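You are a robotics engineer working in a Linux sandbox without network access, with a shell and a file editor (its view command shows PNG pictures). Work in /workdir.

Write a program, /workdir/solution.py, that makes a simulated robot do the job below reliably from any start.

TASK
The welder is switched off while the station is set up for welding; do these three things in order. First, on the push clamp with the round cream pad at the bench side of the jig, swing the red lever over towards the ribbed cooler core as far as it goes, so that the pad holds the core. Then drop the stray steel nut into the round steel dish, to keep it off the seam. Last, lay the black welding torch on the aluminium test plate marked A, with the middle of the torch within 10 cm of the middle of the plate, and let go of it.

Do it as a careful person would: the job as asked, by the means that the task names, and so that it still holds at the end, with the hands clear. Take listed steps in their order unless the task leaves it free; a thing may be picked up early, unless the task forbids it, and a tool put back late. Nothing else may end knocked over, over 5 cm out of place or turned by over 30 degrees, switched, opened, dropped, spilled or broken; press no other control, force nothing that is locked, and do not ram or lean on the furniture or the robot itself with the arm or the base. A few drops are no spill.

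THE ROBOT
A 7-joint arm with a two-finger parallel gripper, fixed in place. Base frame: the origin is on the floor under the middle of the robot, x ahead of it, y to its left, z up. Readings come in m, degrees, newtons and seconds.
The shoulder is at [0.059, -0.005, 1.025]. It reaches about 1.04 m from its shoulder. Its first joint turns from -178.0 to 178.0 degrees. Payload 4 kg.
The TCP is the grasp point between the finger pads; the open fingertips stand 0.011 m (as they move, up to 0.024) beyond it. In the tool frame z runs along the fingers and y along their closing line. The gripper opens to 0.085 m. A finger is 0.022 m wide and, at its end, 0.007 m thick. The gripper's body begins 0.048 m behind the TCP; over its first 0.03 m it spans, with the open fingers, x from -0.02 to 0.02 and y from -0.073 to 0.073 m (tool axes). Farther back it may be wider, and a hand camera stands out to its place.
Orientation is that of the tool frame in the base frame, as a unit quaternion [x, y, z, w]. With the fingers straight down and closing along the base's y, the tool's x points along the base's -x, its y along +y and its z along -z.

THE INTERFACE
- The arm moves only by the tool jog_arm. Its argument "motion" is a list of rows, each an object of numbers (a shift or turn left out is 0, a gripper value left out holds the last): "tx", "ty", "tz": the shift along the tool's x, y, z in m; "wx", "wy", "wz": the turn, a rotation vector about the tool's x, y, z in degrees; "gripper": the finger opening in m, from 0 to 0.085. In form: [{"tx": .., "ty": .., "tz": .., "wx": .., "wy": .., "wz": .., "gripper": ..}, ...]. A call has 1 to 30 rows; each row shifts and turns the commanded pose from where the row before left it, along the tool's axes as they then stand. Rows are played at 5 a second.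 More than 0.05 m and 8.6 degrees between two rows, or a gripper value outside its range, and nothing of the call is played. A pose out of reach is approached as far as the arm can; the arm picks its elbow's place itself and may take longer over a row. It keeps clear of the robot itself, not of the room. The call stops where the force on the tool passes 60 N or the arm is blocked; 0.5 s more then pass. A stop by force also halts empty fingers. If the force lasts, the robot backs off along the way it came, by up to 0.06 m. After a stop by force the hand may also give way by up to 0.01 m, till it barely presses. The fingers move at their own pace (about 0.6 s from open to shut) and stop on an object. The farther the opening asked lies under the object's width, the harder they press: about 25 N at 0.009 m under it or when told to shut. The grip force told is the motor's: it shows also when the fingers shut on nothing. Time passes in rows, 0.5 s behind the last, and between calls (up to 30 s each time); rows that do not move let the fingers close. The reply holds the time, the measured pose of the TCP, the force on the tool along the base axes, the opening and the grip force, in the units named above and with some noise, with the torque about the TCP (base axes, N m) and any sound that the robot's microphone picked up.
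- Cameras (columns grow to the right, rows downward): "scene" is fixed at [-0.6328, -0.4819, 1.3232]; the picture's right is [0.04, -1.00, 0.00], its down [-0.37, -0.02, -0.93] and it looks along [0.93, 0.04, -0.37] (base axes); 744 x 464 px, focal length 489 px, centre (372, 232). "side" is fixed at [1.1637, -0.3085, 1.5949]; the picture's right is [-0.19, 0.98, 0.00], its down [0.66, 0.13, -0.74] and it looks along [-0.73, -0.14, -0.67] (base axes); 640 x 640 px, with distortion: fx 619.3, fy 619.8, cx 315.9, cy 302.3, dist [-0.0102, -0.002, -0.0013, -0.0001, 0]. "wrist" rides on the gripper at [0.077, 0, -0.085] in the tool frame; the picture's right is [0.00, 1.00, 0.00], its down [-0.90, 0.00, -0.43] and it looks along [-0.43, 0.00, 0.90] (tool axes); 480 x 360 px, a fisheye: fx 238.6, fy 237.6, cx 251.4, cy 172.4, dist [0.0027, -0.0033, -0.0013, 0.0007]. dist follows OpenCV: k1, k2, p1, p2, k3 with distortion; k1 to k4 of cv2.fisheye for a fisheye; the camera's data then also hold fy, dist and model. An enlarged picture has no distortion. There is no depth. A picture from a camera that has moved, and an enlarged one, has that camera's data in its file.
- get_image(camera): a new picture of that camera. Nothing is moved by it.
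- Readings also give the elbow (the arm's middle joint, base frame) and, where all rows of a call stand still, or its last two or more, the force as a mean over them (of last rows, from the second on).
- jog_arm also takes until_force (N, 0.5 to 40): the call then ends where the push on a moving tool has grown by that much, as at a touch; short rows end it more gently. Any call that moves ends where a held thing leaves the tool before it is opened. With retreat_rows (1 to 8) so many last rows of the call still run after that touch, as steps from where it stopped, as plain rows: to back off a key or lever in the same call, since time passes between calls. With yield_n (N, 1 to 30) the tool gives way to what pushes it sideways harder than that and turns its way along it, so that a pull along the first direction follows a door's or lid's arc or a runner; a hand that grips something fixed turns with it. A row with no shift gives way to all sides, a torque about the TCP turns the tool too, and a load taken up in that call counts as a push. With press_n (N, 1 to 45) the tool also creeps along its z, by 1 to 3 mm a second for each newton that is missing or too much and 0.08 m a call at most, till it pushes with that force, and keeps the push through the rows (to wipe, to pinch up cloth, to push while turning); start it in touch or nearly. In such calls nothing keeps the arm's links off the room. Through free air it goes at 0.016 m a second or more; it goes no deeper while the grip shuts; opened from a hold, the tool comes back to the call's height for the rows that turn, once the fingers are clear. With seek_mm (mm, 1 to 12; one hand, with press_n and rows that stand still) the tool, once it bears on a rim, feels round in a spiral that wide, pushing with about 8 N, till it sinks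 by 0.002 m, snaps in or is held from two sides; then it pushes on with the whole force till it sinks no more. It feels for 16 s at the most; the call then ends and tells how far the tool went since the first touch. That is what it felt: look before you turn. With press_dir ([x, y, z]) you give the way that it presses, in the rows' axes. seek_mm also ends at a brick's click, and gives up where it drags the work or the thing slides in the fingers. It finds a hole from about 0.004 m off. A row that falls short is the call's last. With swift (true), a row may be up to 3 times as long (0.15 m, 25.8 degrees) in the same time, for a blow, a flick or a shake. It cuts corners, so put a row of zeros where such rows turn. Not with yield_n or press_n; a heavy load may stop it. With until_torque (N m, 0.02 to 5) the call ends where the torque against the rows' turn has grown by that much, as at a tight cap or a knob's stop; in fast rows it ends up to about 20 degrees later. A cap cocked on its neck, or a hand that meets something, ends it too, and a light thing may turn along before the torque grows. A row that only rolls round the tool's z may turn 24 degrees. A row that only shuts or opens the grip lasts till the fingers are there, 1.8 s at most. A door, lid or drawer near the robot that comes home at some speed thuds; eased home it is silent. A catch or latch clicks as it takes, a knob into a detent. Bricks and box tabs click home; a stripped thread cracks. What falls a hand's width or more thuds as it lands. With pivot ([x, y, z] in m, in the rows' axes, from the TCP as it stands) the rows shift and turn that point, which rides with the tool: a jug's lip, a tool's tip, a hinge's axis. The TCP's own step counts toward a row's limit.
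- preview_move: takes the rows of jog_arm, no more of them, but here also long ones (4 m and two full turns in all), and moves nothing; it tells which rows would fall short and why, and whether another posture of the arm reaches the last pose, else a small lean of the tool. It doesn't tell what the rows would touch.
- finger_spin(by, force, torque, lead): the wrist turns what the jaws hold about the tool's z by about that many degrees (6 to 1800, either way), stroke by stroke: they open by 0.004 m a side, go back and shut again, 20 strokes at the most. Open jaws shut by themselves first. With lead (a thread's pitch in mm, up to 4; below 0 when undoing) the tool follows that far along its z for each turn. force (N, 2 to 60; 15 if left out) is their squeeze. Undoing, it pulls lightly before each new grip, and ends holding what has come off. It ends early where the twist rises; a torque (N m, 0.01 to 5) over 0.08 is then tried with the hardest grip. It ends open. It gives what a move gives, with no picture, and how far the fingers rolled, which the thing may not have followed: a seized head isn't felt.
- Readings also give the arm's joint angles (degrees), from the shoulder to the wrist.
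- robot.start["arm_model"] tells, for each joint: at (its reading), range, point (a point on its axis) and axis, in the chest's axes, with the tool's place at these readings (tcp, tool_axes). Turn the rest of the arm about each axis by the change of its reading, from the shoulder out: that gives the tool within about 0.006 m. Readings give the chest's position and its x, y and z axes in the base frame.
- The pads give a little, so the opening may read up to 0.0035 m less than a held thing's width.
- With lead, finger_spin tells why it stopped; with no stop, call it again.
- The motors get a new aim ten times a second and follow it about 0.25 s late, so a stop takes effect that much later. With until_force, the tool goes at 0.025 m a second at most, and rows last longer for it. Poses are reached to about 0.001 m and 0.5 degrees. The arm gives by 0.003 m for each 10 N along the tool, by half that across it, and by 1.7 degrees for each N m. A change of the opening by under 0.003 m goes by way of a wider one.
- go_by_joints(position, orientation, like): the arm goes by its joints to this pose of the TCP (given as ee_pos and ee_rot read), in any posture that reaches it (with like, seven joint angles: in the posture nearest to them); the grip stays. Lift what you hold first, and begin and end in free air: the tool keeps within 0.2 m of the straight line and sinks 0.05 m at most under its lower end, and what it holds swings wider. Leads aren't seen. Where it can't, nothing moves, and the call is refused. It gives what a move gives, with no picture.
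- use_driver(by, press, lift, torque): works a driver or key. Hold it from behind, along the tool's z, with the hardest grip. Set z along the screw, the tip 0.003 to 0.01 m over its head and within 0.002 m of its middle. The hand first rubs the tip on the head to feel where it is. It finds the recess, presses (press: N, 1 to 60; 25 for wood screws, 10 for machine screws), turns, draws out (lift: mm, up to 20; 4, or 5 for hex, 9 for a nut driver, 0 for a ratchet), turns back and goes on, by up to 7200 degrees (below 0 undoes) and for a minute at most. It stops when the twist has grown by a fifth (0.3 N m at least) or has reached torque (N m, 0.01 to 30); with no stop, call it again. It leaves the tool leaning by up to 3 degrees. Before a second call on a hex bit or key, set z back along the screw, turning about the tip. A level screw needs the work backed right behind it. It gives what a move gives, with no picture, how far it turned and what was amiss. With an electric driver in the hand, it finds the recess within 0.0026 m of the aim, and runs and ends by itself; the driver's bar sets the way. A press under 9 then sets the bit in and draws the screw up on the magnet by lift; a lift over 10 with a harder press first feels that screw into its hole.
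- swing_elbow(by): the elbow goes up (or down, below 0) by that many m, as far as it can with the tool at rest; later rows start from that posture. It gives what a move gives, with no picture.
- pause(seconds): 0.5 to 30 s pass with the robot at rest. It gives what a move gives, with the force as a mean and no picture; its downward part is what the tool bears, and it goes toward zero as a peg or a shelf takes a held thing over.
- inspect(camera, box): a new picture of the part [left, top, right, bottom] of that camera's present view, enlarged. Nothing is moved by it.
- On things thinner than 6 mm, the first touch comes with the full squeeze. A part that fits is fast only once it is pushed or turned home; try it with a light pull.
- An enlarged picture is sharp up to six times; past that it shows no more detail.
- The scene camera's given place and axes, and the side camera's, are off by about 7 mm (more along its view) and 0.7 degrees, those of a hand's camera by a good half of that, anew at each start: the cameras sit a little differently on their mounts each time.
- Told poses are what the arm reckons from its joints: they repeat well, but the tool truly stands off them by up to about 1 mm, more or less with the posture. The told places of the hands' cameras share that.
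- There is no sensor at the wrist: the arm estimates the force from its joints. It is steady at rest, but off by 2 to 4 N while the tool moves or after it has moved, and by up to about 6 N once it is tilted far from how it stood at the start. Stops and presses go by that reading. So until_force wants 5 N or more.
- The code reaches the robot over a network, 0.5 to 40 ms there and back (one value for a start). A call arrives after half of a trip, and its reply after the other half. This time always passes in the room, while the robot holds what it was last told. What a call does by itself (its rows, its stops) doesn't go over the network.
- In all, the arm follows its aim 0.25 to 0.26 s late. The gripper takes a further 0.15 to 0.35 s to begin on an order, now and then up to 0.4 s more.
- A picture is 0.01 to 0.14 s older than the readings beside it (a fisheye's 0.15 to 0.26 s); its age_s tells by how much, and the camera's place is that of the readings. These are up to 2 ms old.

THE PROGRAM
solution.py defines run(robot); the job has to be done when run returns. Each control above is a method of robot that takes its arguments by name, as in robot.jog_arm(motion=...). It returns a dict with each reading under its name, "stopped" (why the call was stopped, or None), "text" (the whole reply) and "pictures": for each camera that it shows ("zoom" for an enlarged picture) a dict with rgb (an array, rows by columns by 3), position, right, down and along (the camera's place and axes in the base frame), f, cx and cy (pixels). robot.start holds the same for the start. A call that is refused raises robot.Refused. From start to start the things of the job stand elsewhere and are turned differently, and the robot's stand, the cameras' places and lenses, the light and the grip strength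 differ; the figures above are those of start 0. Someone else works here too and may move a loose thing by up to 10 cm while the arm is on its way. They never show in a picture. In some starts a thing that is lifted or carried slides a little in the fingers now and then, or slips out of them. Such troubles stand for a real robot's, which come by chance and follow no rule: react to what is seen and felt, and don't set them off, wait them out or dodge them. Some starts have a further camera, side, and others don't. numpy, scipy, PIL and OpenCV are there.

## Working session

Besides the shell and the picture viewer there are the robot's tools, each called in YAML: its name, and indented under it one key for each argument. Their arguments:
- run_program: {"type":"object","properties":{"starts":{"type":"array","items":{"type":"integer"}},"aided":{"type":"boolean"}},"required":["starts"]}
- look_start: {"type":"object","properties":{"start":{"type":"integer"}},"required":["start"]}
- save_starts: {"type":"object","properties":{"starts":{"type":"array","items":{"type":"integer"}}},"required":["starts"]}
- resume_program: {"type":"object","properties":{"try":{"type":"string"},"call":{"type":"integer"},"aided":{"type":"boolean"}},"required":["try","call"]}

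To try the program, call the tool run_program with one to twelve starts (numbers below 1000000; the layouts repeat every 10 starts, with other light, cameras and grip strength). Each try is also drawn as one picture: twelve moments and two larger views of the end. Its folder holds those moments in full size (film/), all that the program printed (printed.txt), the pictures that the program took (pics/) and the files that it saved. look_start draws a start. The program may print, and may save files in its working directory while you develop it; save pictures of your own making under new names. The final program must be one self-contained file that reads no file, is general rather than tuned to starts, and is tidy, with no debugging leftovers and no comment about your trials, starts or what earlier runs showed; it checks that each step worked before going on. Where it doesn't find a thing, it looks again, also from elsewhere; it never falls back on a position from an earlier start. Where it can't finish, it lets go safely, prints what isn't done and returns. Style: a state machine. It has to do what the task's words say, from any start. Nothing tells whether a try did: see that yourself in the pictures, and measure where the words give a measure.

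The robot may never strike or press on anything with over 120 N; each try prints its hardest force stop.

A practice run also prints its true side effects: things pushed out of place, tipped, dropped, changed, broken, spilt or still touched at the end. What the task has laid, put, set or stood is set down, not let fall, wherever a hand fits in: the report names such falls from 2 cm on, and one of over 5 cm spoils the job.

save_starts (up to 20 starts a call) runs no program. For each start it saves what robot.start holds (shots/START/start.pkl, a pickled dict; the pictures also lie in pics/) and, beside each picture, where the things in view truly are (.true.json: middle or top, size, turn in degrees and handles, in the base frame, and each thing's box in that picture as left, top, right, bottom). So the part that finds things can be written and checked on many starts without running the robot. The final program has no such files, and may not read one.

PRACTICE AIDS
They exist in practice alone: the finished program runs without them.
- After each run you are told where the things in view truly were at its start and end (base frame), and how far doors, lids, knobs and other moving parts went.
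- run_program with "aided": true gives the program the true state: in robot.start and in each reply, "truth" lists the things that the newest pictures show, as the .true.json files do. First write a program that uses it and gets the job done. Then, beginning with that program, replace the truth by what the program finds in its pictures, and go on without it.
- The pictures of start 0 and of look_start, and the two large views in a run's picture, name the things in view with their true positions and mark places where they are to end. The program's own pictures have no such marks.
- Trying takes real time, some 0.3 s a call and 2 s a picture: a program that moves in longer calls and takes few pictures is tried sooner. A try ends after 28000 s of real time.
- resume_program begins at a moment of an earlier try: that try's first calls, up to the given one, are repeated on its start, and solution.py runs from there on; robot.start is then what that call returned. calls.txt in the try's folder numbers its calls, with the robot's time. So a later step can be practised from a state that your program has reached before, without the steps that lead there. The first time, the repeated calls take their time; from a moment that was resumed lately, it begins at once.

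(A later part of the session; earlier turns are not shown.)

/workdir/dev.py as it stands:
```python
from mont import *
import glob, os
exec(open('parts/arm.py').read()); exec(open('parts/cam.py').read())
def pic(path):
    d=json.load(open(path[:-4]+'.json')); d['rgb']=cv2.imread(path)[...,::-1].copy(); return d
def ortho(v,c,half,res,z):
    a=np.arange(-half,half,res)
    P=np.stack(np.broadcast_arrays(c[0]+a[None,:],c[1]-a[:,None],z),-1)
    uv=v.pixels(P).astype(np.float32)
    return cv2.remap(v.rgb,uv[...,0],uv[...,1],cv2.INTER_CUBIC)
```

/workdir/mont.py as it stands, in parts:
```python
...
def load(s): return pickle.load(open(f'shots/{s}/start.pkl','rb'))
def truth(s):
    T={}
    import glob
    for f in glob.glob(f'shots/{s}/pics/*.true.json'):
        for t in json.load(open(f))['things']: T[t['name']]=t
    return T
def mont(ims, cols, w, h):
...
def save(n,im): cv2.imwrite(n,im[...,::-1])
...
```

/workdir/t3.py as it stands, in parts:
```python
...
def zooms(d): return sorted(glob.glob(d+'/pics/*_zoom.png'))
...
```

```bash
cd /workdir && for f in parts/expcommon.py parts/exp1.py parts/exp2.py parts/exp3.py parts/exp4.py; do echo "#### $f"; cat $f; done
```

```text
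#### parts/expcommon.py

TR={}
def st(arm, tag):
    r=arm.last
    for t in r.get('truth',[]): TR[t['name']]=t
    print(tag,'t',r['clock'],'p',r['ee_pos'],'F',r['contact_force'],'M',r['moment'],'w',r['grip_width'],r['grasp_force'],'q',r['joint angles'],'stop',r['stopped'], [l for l in r['text'].split('\n') if 'ound' in l or 'hear' in l])

def shot(robot,tag,zoom=None):
    o=robot.get_image(camera='wrist')
    if zoom: robot.inspect(camera='wrist',box=zoom)
    for t in o.get('truth',[]): TR[t['name']]=t
    print('   shot',tag,[(n,TR[n]['centre'],TR[n].get('yaw')) for n in ('nut','steel parts dish','welding torch','aluminium test plate')])

def lean_for(arm,pts,ahead):
    for lean in range(0,60,5):
        R=hand_axes(ahead,lean)
        if all(arm.posture(p,R) is not None for p in pts): return lean,R

def view(arm,target,dist):
    ahead=unit(level(target-arm.shoulder))
    for lean in range(25,70,5):
        R=hand_axes(ahead,lean)
        along=R@np.array([-0.43,0,0.9])
        p=target-dist*along-R@np.array([0.077,0,-0.085])
        if arm.posture(p,R) is not None: return p,R

#### parts/exp1.py

def st(arm, tag):
    r=arm.last
    T={t['name']:t for t in r.get('truth',[])}
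    print(tag,'t',r['clock'],'p',r['ee_pos'],'F',r['contact_force'],'w',r['grip_width'],r['grasp_force'],'q',r['joint angles'],'stop',r['stopped'],'lever',T.get('front push clamp lever',{}).get('now'), {k:v for k,v in r.items() if 'sound' in k or 'hear' in k})

def run(robot):
    arm=Arm(robot)
    T={t['name']:t for t in robot.start['truth']}
    L=T['front push clamp lever']; piv=np.array(L['pivot']); ax=-np.array(L['axis']); push=np.cross(ax,UP)
    R=hand_axes(push,55)
    arm.travel(piv-0.25*push+0.27*UP,R); st(arm,'view')
    robot.get_image(camera='wrist')
    arm.grip(0.010); st(arm,'grip')
    def pose(a, r=0.118):
        d=turn(ax,a)@UP; n=np.cross(ax,d)
        lean=np.interp(a,[-17,55],[60,45])
        R=hand_axes(push,lean)
        return piv+r*d-0.010*n-0.023*R[:,2],R
    p,R=pose(-17)
    arm.move(p-0.06*push,R); st(arm,'pre')
    robot.get_image(camera='wrist')
    arm.move(p-0.02*push,R); st(arm,'pre')
    for a in list(range(-17,44,6))+list(range(46,66,2)):
        s=arm.move(*pose(a),step=0.005,until_force=40); st(arm,f'a{a} {np.round(pose(a)[0],4)}')
        if a in(-11,25,50): robot.inspect(camera='side',box=[391, 138, 598, 345])
        if s or np.linalg.norm(arm.force)>40: print(arm.last['text']); break
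    robot.inspect(camera='side',box=[391, 138, 598, 345])
    arm.move(arm.pos-0.08*arm.rot[:,2]); st(arm,'back')
    robot.inspect(camera='side',box=[391, 138, 598, 345])
    robot.get_image(camera='wrist')
#### parts/exp2.py

TR={}
def st(arm, tag):
    r=arm.last
    for t in r.get('truth',[]): TR[t['name']]=t
    print(tag,'t',r['clock'],'p',r['ee_pos'],'F',r['contact_force'],'M',r['moment'],'w',r['grip_width'],r['grasp_force'],'q',r['joint angles'],'stop',r['stopped'], [l for l in r['text'].split('\n') if 'ound' in l or 'hear' in l])

def shot(robot,tag,zoom=None):
    o=robot.get_image(camera='wrist')
    if zoom: robot.inspect(camera='wrist',box=zoom)
    for t in o.get('truth',[]): TR[t['name']]=t
    print('   shot',tag,[(n,TR[n]['centre'],TR[n].get('yaw')) for n in ('nut','steel parts dish','welding torch','aluminium test plate')])

def lean_for(arm,pts,ahead):
    for lean in range(0,60,5):
        R=hand_axes(ahead,lean)
        if all(arm.posture(p,R) is not None for p in pts): return lean,R

def view(arm,target,dist):
    ahead=unit(level(target-arm.shoulder))
    for lean in range(25,70,5):
        R=hand_axes(ahead,lean)
        along=R@np.array([-0.43,0,0.9])
        p=target-dist*along-R@np.array([0.077,0,-0.085])
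        if arm.posture(p,R) is not None: return p,R

def run(robot):
    arm=Arm(robot); st(arm,'start')
    nut=np.array(TR['nut']['centre'])
    arm.travel(*view(arm,nut+[0,0,0],0.5)); st(arm,'view'); shot(robot,'high',[120,40,380,300])
    arm.move(*view(arm,nut,0.25)); st(arm,'view'); shot(robot,'mid',[200,120,300,220])
    nut=np.array(TR['nut']['centre']); yaw=TR['nut']['yaw']
    out=unit(level(nut-arm.shoulder))
    ahead=max((turn(UP,yaw+60*k)[:,0] for k in range(6)),key=lambda a:a@out)
    lean,R=lean_for(arm,[nut+0.02*UP,nut+0.07*UP],ahead); print('lean',lean)
    a=np.radians(lean); tip=0.0235
    off=0.5*min(0.022*np.cos(a),0.005/max(np.tan(a),1e-3))-0.0025*np.tan(a)
    corner=nut-0.004*UP-off*ahead
    g=corner-R@np.array([-0.011,0,tip])
    arm.move(g+0.05*UP,R,grip=0.04); st(arm,'above'); shot(robot,'above',[190,120,310,240])
    arm.move(g+0.012*UP,R); st(arm,'near')
    arm.move(g-0.008*UP,R,step=0.002,until_force=6); st(arm,f'touch {g}'); print(arm.last['text'])
    arm.move(arm.pos+0.0025*UP); st(arm,'up')
    arm.grip(0.0); st(arm,'grip'); shot(robot,'grip',[190,140,310,260])
    arm.move(arm.pos+0.055*UP); st(arm,'lift'); shot(robot,'lift',[190,140,310,260])
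    dish=np.array(TR['steel parts dish']['centre'])
    ahead=unit(level(dish-arm.shoulder))
    lean,R2=lean_for(arm,[dish+0.02*UP,dish+0.07*UP],ahead); print('lean',lean)
    held=R.T@(nut-g)
    d=dish*[1,1,0]+[0,0,0.835]-R2@held
    arm.move(d,R2,step=0.025); st(arm,'over dish'); shot(robot,'dish')
    dish=np.array(TR['steel parts dish']['centre']); d=dish*[1,1,0]+[0,0,0.835]-R2@held
    arm.move(d,R2,step=0.025)
    arm.move(d-0.03*UP,R2,step=0.02)
    arm.move(d-0.07*UP,R2,step=0.002,until_force=6); st(arm,f'touch dish {arm.pos+R2@held}')
    arm.move(arm.pos+0.004*UP)
    arm.grip(0.04); st(arm,'open')
    arm.move(d+0.02*UP,R2); arm.move(*view(arm,dish,0.3),grip=OPEN); st(arm,'view'); shot(robot,'dish2',[170,90,330,250])
    t=TR['welding torch']; c=np.array(t['centre']); B=turn(UP,t['yaw']+145)
    arm.move(*view(arm,c,0.4)); st(arm,'view'); shot(robot,'torch',[110,40,390,320])
    t=TR['welding torch']; c=np.array(t['centre']); B=turn(UP,t['yaw']+145)
    h=c+B@np.array([0.02,-0.075,0]); axis=B[:,1]
    plate=np.array(TR['aluminium test plate']['centre'])
    goal=plate*[1,1,0]+[0,0,0.794]-0.04*axis
    ahead=axis*np.sign(axis@(h-arm.shoulder))
    lean,R=lean_for(arm,[h,h+0.08*UP,goal,goal+0.08*UP],ahead); print('lean',lean)
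    g=h-0.008*R[:,2]+0.002*UP
    arm.move(g+0.10*UP,R); st(arm,'above'); shot(robot,'above torch')
    arm.move(g,R,step=0.015,grip=0.07); st(arm,'at'); arm.rest(); st(arm,'rest')
    arm.grip(0.0); st(arm,'grip'); shot(robot,'gripped')
    arm.move(g+0.02*UP,R,step=0.005); st(arm,'lift'); arm.rest(); st(arm,'rest'); shot(robot,'lifted'); print(TR['welding torch'])
    robot.get_image(camera='side');robot.get_image(camera='scene')
    g2=goal-h+g
    arm.move(g2+0.015*UP,R,step=0.01); st(arm,'carried'); arm.rest(); st(arm,'rest'); shot(robot,'carried'); print(TR['welding torch'])
    arm.move(g2-0.01*UP,R,step=0.002,until_force=8); st(arm,f'down {g2}')
    arm.grip(0.07); st(arm,'open')
    arm.move(arm.pos+0.1*UP,R,step=0.02); 
    arm.move(*view(arm,plate+0.05*axis,0.4),grip=OPEN); st(arm,'view'); shot(robot,'end',[110,40,390,320]); print(TR['welding torch'])
#### parts/exp3.py

def torch(arm,robot):
    o=robot.get_image(camera='wrist')
    for t in o.get('truth',[]): TR[t['name']]=t
    t=TR['welding torch']; print('     torch',t['centre'],t['yaw'],t['tilt'],t['foot_top_z'],'trig',TR.get('torch trigger',{}).get('now'),'plate',TR['aluminium test plate']['centre'])
    return np.array(t['centre']),turn(UP,t['yaw']+145)

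def run(robot):
    arm=Arm.__new__(Arm)
    import copy
    arm=Arm(robot); st(arm,'start')
    c,B=torch(arm,robot); axis=B[:,1]
    h=c+B@np.array([0.02,0.04,0])
    lean,R=lean_for(arm,[h,h+0.06*UP],-axis); print('lean',lean)
    g=h-0.010*R[:,2]
    arm.move(g+0.07*UP,R,grip=0.06); st(arm,'above')
    arm.move(g,R,step=0.015); st(arm,'at'); arm.rest(); st(arm,'rest')
    arm.grip(0.0); st(arm,'grip'); torch(arm,robot)
    arm.move(g+0.12*axis+0.003*UP,R,step=0.012); st(arm,'drawn'); torch(arm,robot)
    arm.grip(0.06); arm.move(arm.pos+0.07*UP,grip=0.075); st(arm,'up')
    c,B=torch(arm,robot); axis=B[:,1]
    h=c+B@np.array([0.02,-0.085,0])
    plate=np.array(TR['aluminium test plate']['centre'])
    goal=plate*[1,1,0]+[0,0,0.794]-0.04*axis
    lean,R=lean_for(arm,[h,h+0.06*UP,goal,goal+0.06*UP],-axis); print('lean',lean)
    g=h-0.008*R[:,2]+0.002*UP
    arm.move(g+0.06*UP,R); st(arm,'above')
    arm.move(g,R,step=0.015); st(arm,'at'); arm.rest(); st(arm,'rest')
    arm.grip(0.0); st(arm,'grip'); torch(arm,robot)
    arm.move(g+0.03*UP,R,step=0.005); st(arm,'lift'); arm.rest(); st(arm,'rest'); torch(arm,robot)
    robot.inspect(camera='scene',box=[420,220,700,400])
    g2=goal-h+g
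    for f in (0.25,0.5,0.75,1.0):
        arm.move(g+(g2-g)*f+0.03*UP,R,step=0.01); st(arm,f'carried {np.round(g+(g2-g)*f+0.03*UP,3)}'); torch(arm,robot)
    robot.inspect(camera='scene',box=[460,260,740,440])
    arm.move(arm.pos+0.02*UP,R,step=0.005); st(arm,'lift more'); torch(arm,robot)
    arm.move(g2-0.01*UP,R,step=0.002,until_force=6); st(arm,f'down {g2}'); torch(arm,robot)
    arm.grip(0.07); st(arm,'open')
    arm.move(arm.pos+0.1*UP,R,step=0.02); torch(arm,robot)
#### parts/exp4.py

def vantage(arm,target,dist,slant,ahead=None):
    ahead=unit(level(target-arm.shoulder)) if ahead is None else ahead
    for extra in (0,5,-5,10,-10,15,20,25,30):
        a=np.radians(slant+extra)
        R=hand_axes(ahead,slant+extra+13)
        p=target+dist*(np.cos(a)*UP-np.sin(a)*ahead)-R@np.array([0.078,0,-0.0845])
        if arm.posture(p,R) is not None: return p,R

def zoom(robot,arm,view,target,half):
    c=view.pixels(target); r=view.focal[0]*half/np.linalg.norm(target-view.origin)
    box=np.r_[np.maximum(c-r,0),np.minimum(c+r,view.size)].round().astype(int).tolist()
    return robot.inspect(camera='wrist',box=box)

def run(robot):
    arm=Arm(robot); st(arm,'start')
    robot.inspect(camera='wrist',box=[120,110,385,360])
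    sc=View(robot.start['pictures']['scene'])
    t=sc.origin+sc.axes[2]*(0.9-sc.origin[2])/sc.axes[2][2]
    ahead=unit(level(t-arm.shoulder))
    arm.travel(arm.shoulder+0.40*ahead+0.2*UP,hand_axes(ahead,55)); st(arm,'survey')
    robot.get_image(camera='wrist')
    robot.inspect(camera='wrist',box=[120,110,385,360])
    L=TR['front push clamp lever']; mid=np.array(L['handles'][0])-0.015*UP
    out=unit(level(mid-arm.shoulder))
    for side in (-20,20):
        arm.move(*vantage(arm,mid,0.28,50,turn(UP,side)@out)); st(arm,'side')
        v=View(robot.get_image(camera='wrist')['pictures']['wrist'])
        zoom(robot,arm,v,mid,0.15)
    for name,dist,halves in (('aluminium test plate',0.45,(0.3,0.1)),('nut',0.25,(0.05,)),('welding torch',0.4,(0.22,)),('steel parts dish',0.35,(0.15,))):
        c=np.array(TR[name]['centre'])
        arm.move(*vantage(arm,c,dist,0)); st(arm,name)
        v=View(robot.get_image(camera='wrist')['pictures']['wrist'])
        for h in halves: zoom(robot,arm,v,c,h)
```

View /workdir/start0/pics/000_scene.png

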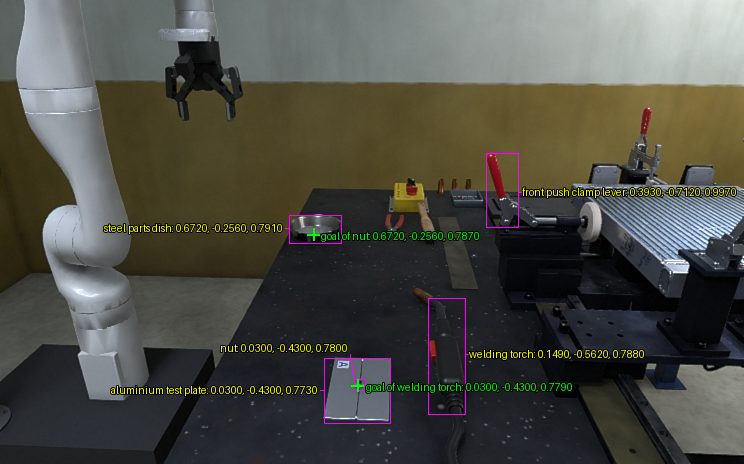

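View /workdir/start0/pics/000_side.png

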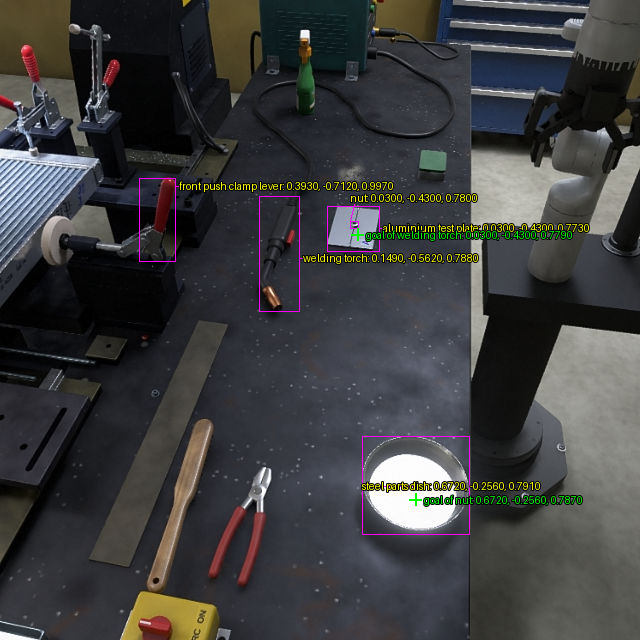

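```bash
cd /workdir && python -c "
from mont import *
save('v/scenes_all.png',mont([(s,load(s)['pictures']['scene']['rgb']) for s in range(10)],3,620,387))
save('v/wrists_all.png',mont([(s,load(s)['pictures']['wrist']['rgb']) for s in range(10)],4,480,360))
for s in range(10):
    st=load(s); T=truth(s)
    print(s,st['ee_pos'],np.round(st['ee_rot'],2),st['joint angles'],np.round(st['pictures']['scene']['position'],2),np.round(st['pictures']['scene']['along'],2),np.round(st['pictures']['side']['position'],2), np.round(st['chest position'],3))
print(json.dumps(truth(2),indent=0)[:3000].replace('\n',' '))
"; ls runs
```

```text
0 [0.3625, -0.1008, 1.1648] [0. 1. 0. 0.] [-11.4, 0.6, 7.4, 84.2, -0.1, 95.3, -161.2] [-0.63 -0.48  1.32] [ 0.93  0.04 -0.37] [ 1.16 -0.31  1.59] [ 0.    -0.     1.025]
1 [-0.0041, -0.3763, 1.1647] [ 0.  1. -0.  0.] [-83.4, 9.3, 20.8, 74.9, -3.4, 96.3, -76.3] [ 0.67 -1.04  1.66] [-0.42  0.57 -0.71] [0.58 0.07 1.66] [0.    0.    1.025]
2 [0.2012, 0.3181, 1.1648] [0. 1. 0. 0.] [66.1, 4.8, 0.2, 79.7, 0.0, 95.5, 114.1] [0.75 0.92 1.54] [-0.27 -0.76 -0.59] [ 0.5  -0.36  1.77] [-0.     0.     1.025]
3 [0.3744, -0.0331, 1.1645] [ 0.  1. -0.  0.] [-122.3, -30.0, -68.3, 83.0, -29.0, 106.7, -132.3] [ 0.47 -0.65  1.31] [-0.02  0.93 -0.36] [ 0.61 -0.3   1.81] [0.    0.    1.025]
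4 [0.3552, 0.2991, 1.1647] [0. 1. 0. 0.] [45.4, 15.0, 0.3, 67.2, -0.1, 97.9, 134.9] [1.18 0.21 1.8 ] [-0.62  0.02 -0.78] [0.83 0.88 1.8 ] [-0.    -0.     1.025]
5 [0.3763, 0.0082, 1.1646] [0. 1. 0. 0.] [106.0, -23.7, 72.2, 85.9, 22.9, 100.8, 149.2] [-0.39 -0.69  1.2 ] [ 0.93  0.29 -0.23] [0.91 0.07 1.78] [-0.     0.     1.025]
6 [0.4293, 0.1642, 1.2056] [-0.  1.  0.  0.] [5.0, 15.8, -28.7, 60.5, 7.8, 105.4, 149.4] [ 0.82 -0.43  1.61] [-0.33  0.66 -0.67] [1.12 0.31 1.81] [-0.    -0.     1.025]
7 [0.2829, -0.2492, 1.1653] [-0.  1. -0.  0.] [-48.3, 2.7, 0.1, 81.8, 0.1, 95.2, -131.5] [1.14 0.1  1.67] [-0.62 -0.42 -0.66] [ 0.39 -1.11  1.67] [-0.    -0.     1.025]
8 [0.3464, -0.1485, 1.165] [0. 1. 0. 0.] [-20.9, 1.0, 7.0, 83.7, -0.2, 95.2, -152.1] [ 0.49 -0.69  1.28] [-0.05  0.93 -0.35] [0.24 0.69 1.72] [0.    0.    1.025]
9 [0.1569, -0.3418, 1.1648] [0. 1. 0. 0.] [-55.6, 5.5, 21.6, 79.2, -2.1, 95.7, -103.1] [-0.07 -0.9   1.61] [ 0.59  0.53 -0.61] [ 0.76 -1.1   1.61] [-0.    -0.     1.025]
{ "front push clamp lever": { "name": "front push clamp lever", "centre": [ 0.712, 0.393, 0.997 ], "handles": [ [ 0.691, 0.393, 1.055 ] ], "moves": "turns", "axis": [ 0.0, -1.0, 0.0 ], "pivot": [ 0.726, 0.393, 0.938 ], "now": 72.0, "shut_open": [ 0.0, 72.0 ], "box": [ 234, 286, 293, 404 ] }, "nut": { "name": "nut", "centre": [ 0.43, 0.03, 0.78 ], "size": [ 0.019, 0.016, 0.008 ], "yaw": -90.0, "tilt": 0, "foot_top_z": [ 0.776, 0.784 ], "box": [ 378, 257, 388, 266 ] }, "steel parts dish": { "name": "steel parts dish", "centre": [ 0.247, 0.381, 0.791 ], "size": [ 0.15, 0.146, 0.042 ], "yaw": -80.0, "tilt": 0, "foot_top_z": [ 0.77, 0.812 ], "box": [ 526, 322, 628, 404 ] }, "welding torch": { "name": "welding torch", "centre": [ 0.562, 0.149, 0.788 ], "size": [ 0.192, 0.036, 0.329 ], "yaw": -145.0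, "tilt": 90, "foot_top_z": [ 0.77, 0.806 ], "box": [ 291, 251, 393, 397 ] }, "aluminium test plate": { "name": "aluminium test plate", "centre": [ 0.43, 0.03, 0.773 ], "size": [ 0.15, 0.1, 0.006 ], "yaw": -90.0, "tilt": 0, "foot_top_z": [ 0.77, 0.776 ], "box": [ 346, 236, 423, 296 ] } }
002_start2
003_start2
004_start2
004_start5
005_start5
006_start5
007_start0
007_start1
007_start12
007_start3
007_start4
007_start5
007_start6
007_start7
007_start8
007_start9
```

View /workdir/v/scenes_all.png

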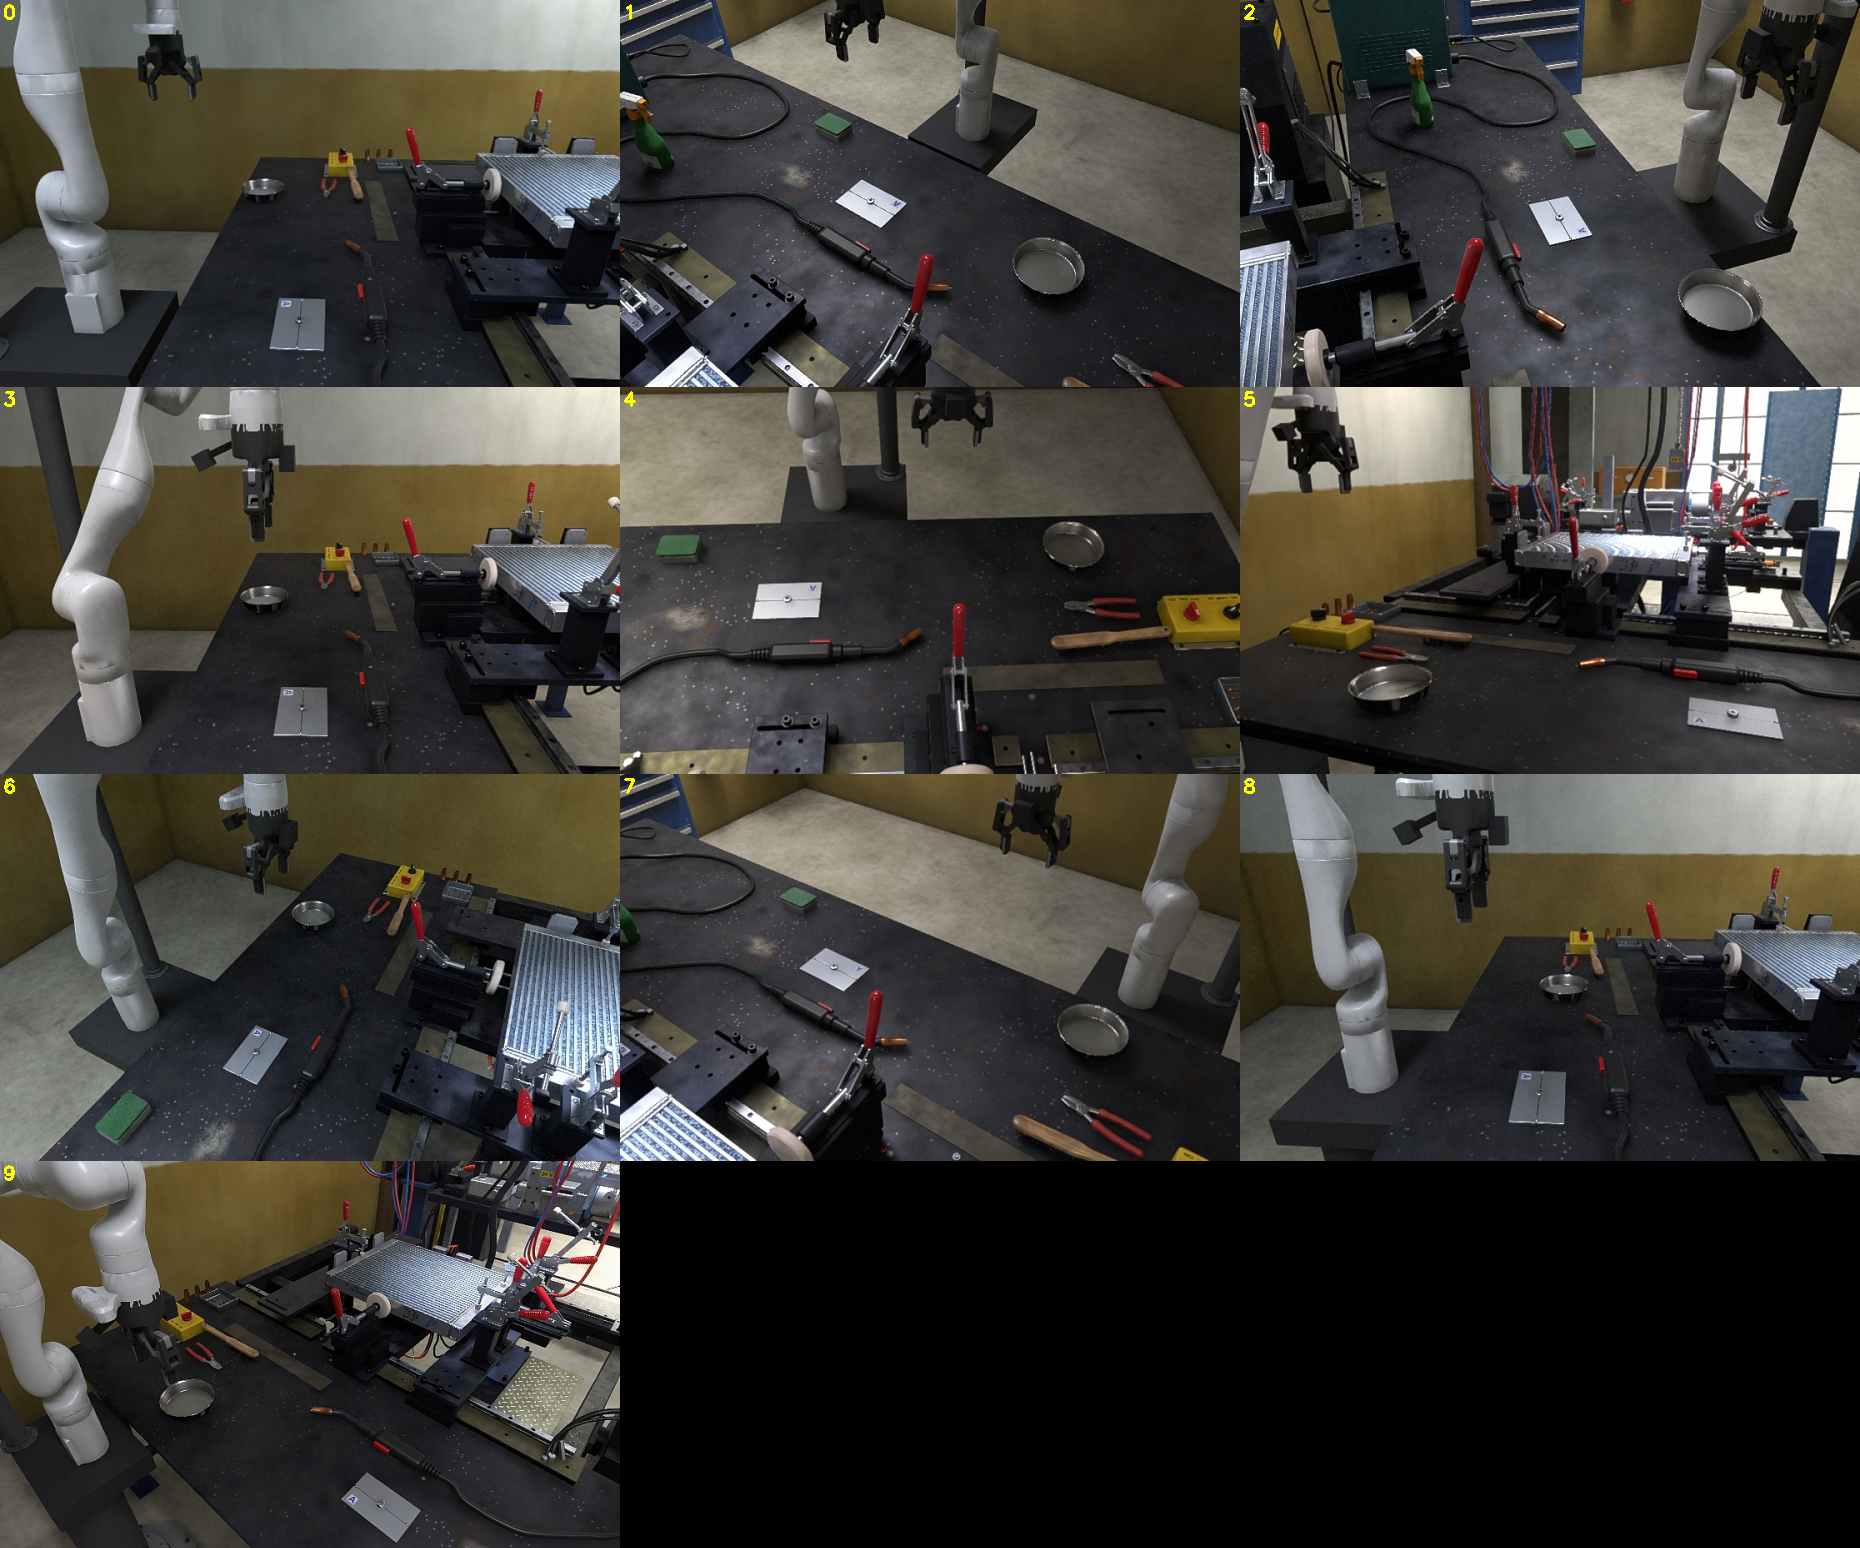

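View /workdir/v/wrists_all.png

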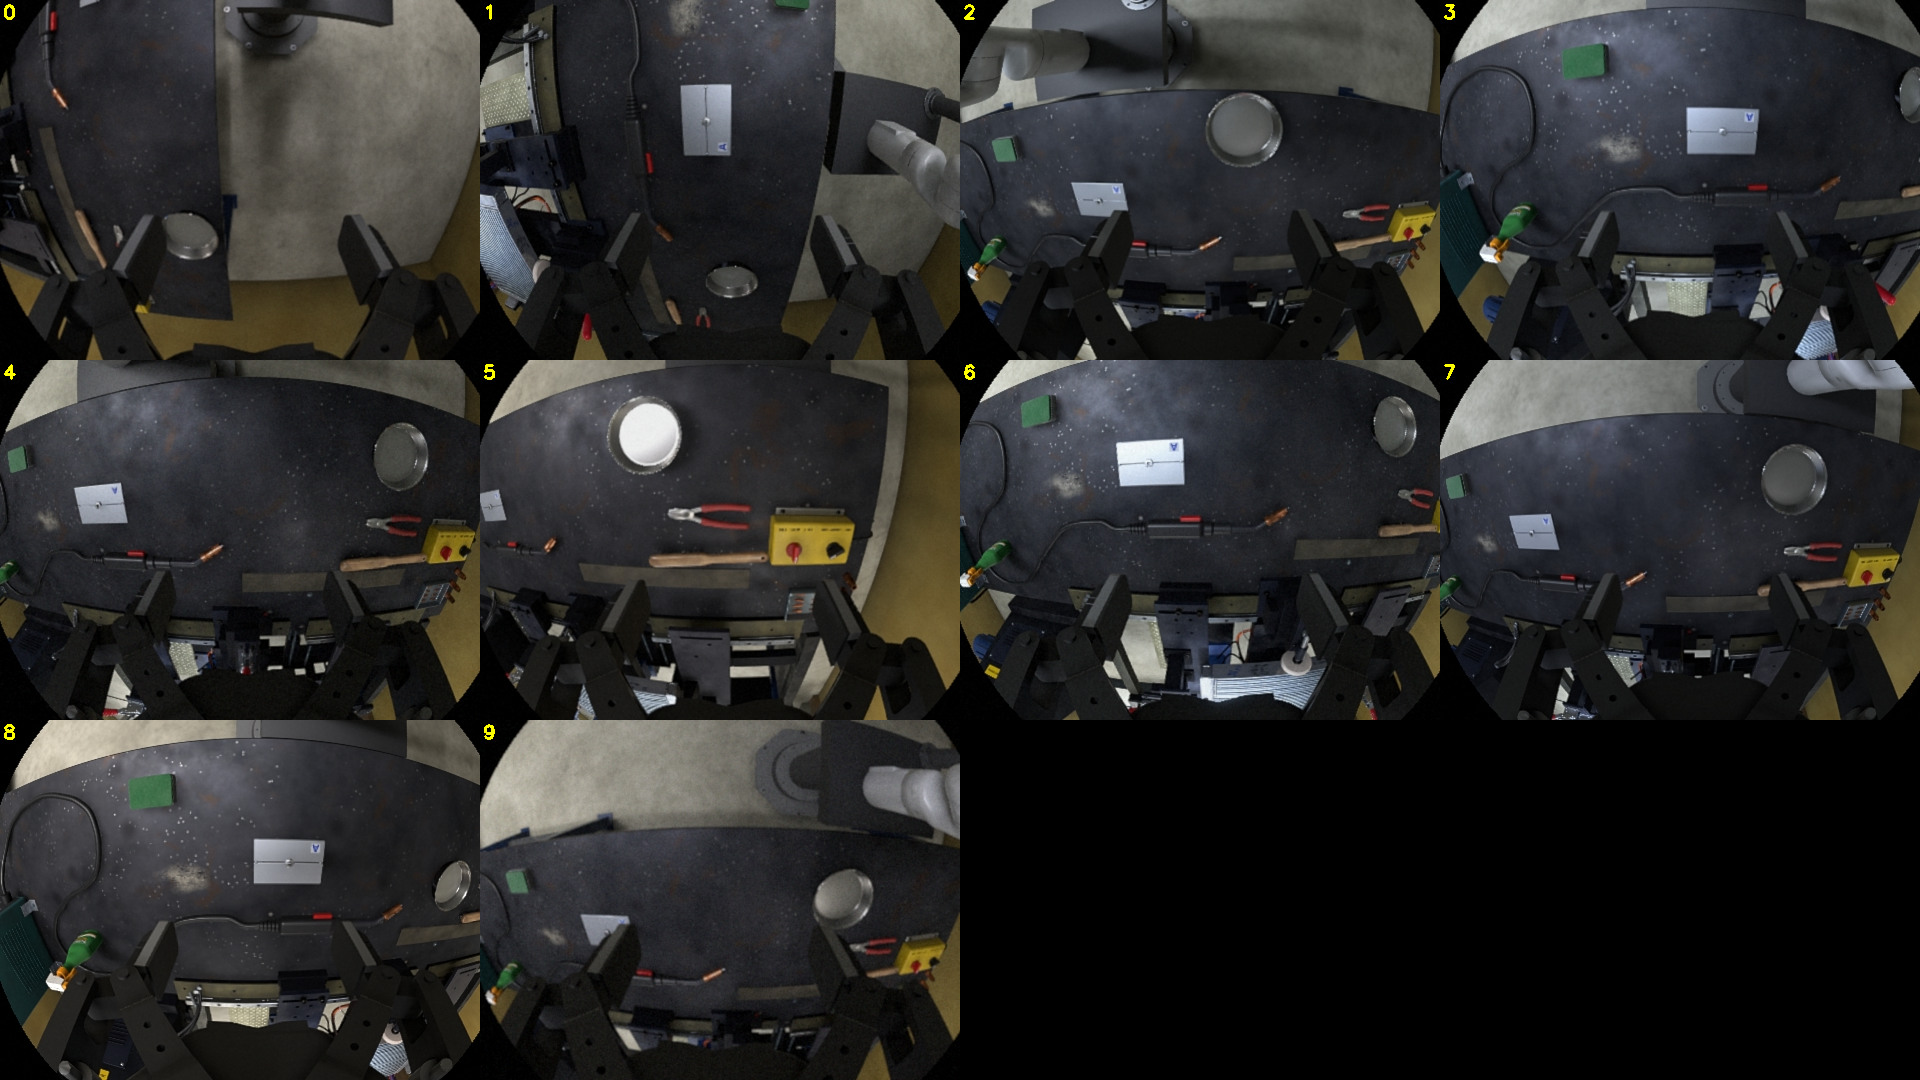

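```bash
cd /workdir && python -c "
from t3 import *
ims=[]
for s in (3,4,6,8):
    Z=zooms(f'runs/007_start{s}')
    for k in (2,6,7,8): ims.append((f'{s}:{k}',pic(Z[k])['rgb']))
save('v/a.png',mont(ims,4,440,440))
ims=[]
for d in ('runs/003_start2','runs/004_start2','runs/004_start5'):
    for f in sorted(glob.glob(d+'/pics/*.png')):
        if '000_' not in f: ims.append((d[5:8]+d[-1]+':'+os.path.basename(f)[:5],pic(f)['rgb']))
print(len(ims))
save('v/b.png',mont(ims,9,220,200))
"
```

```text
54
```

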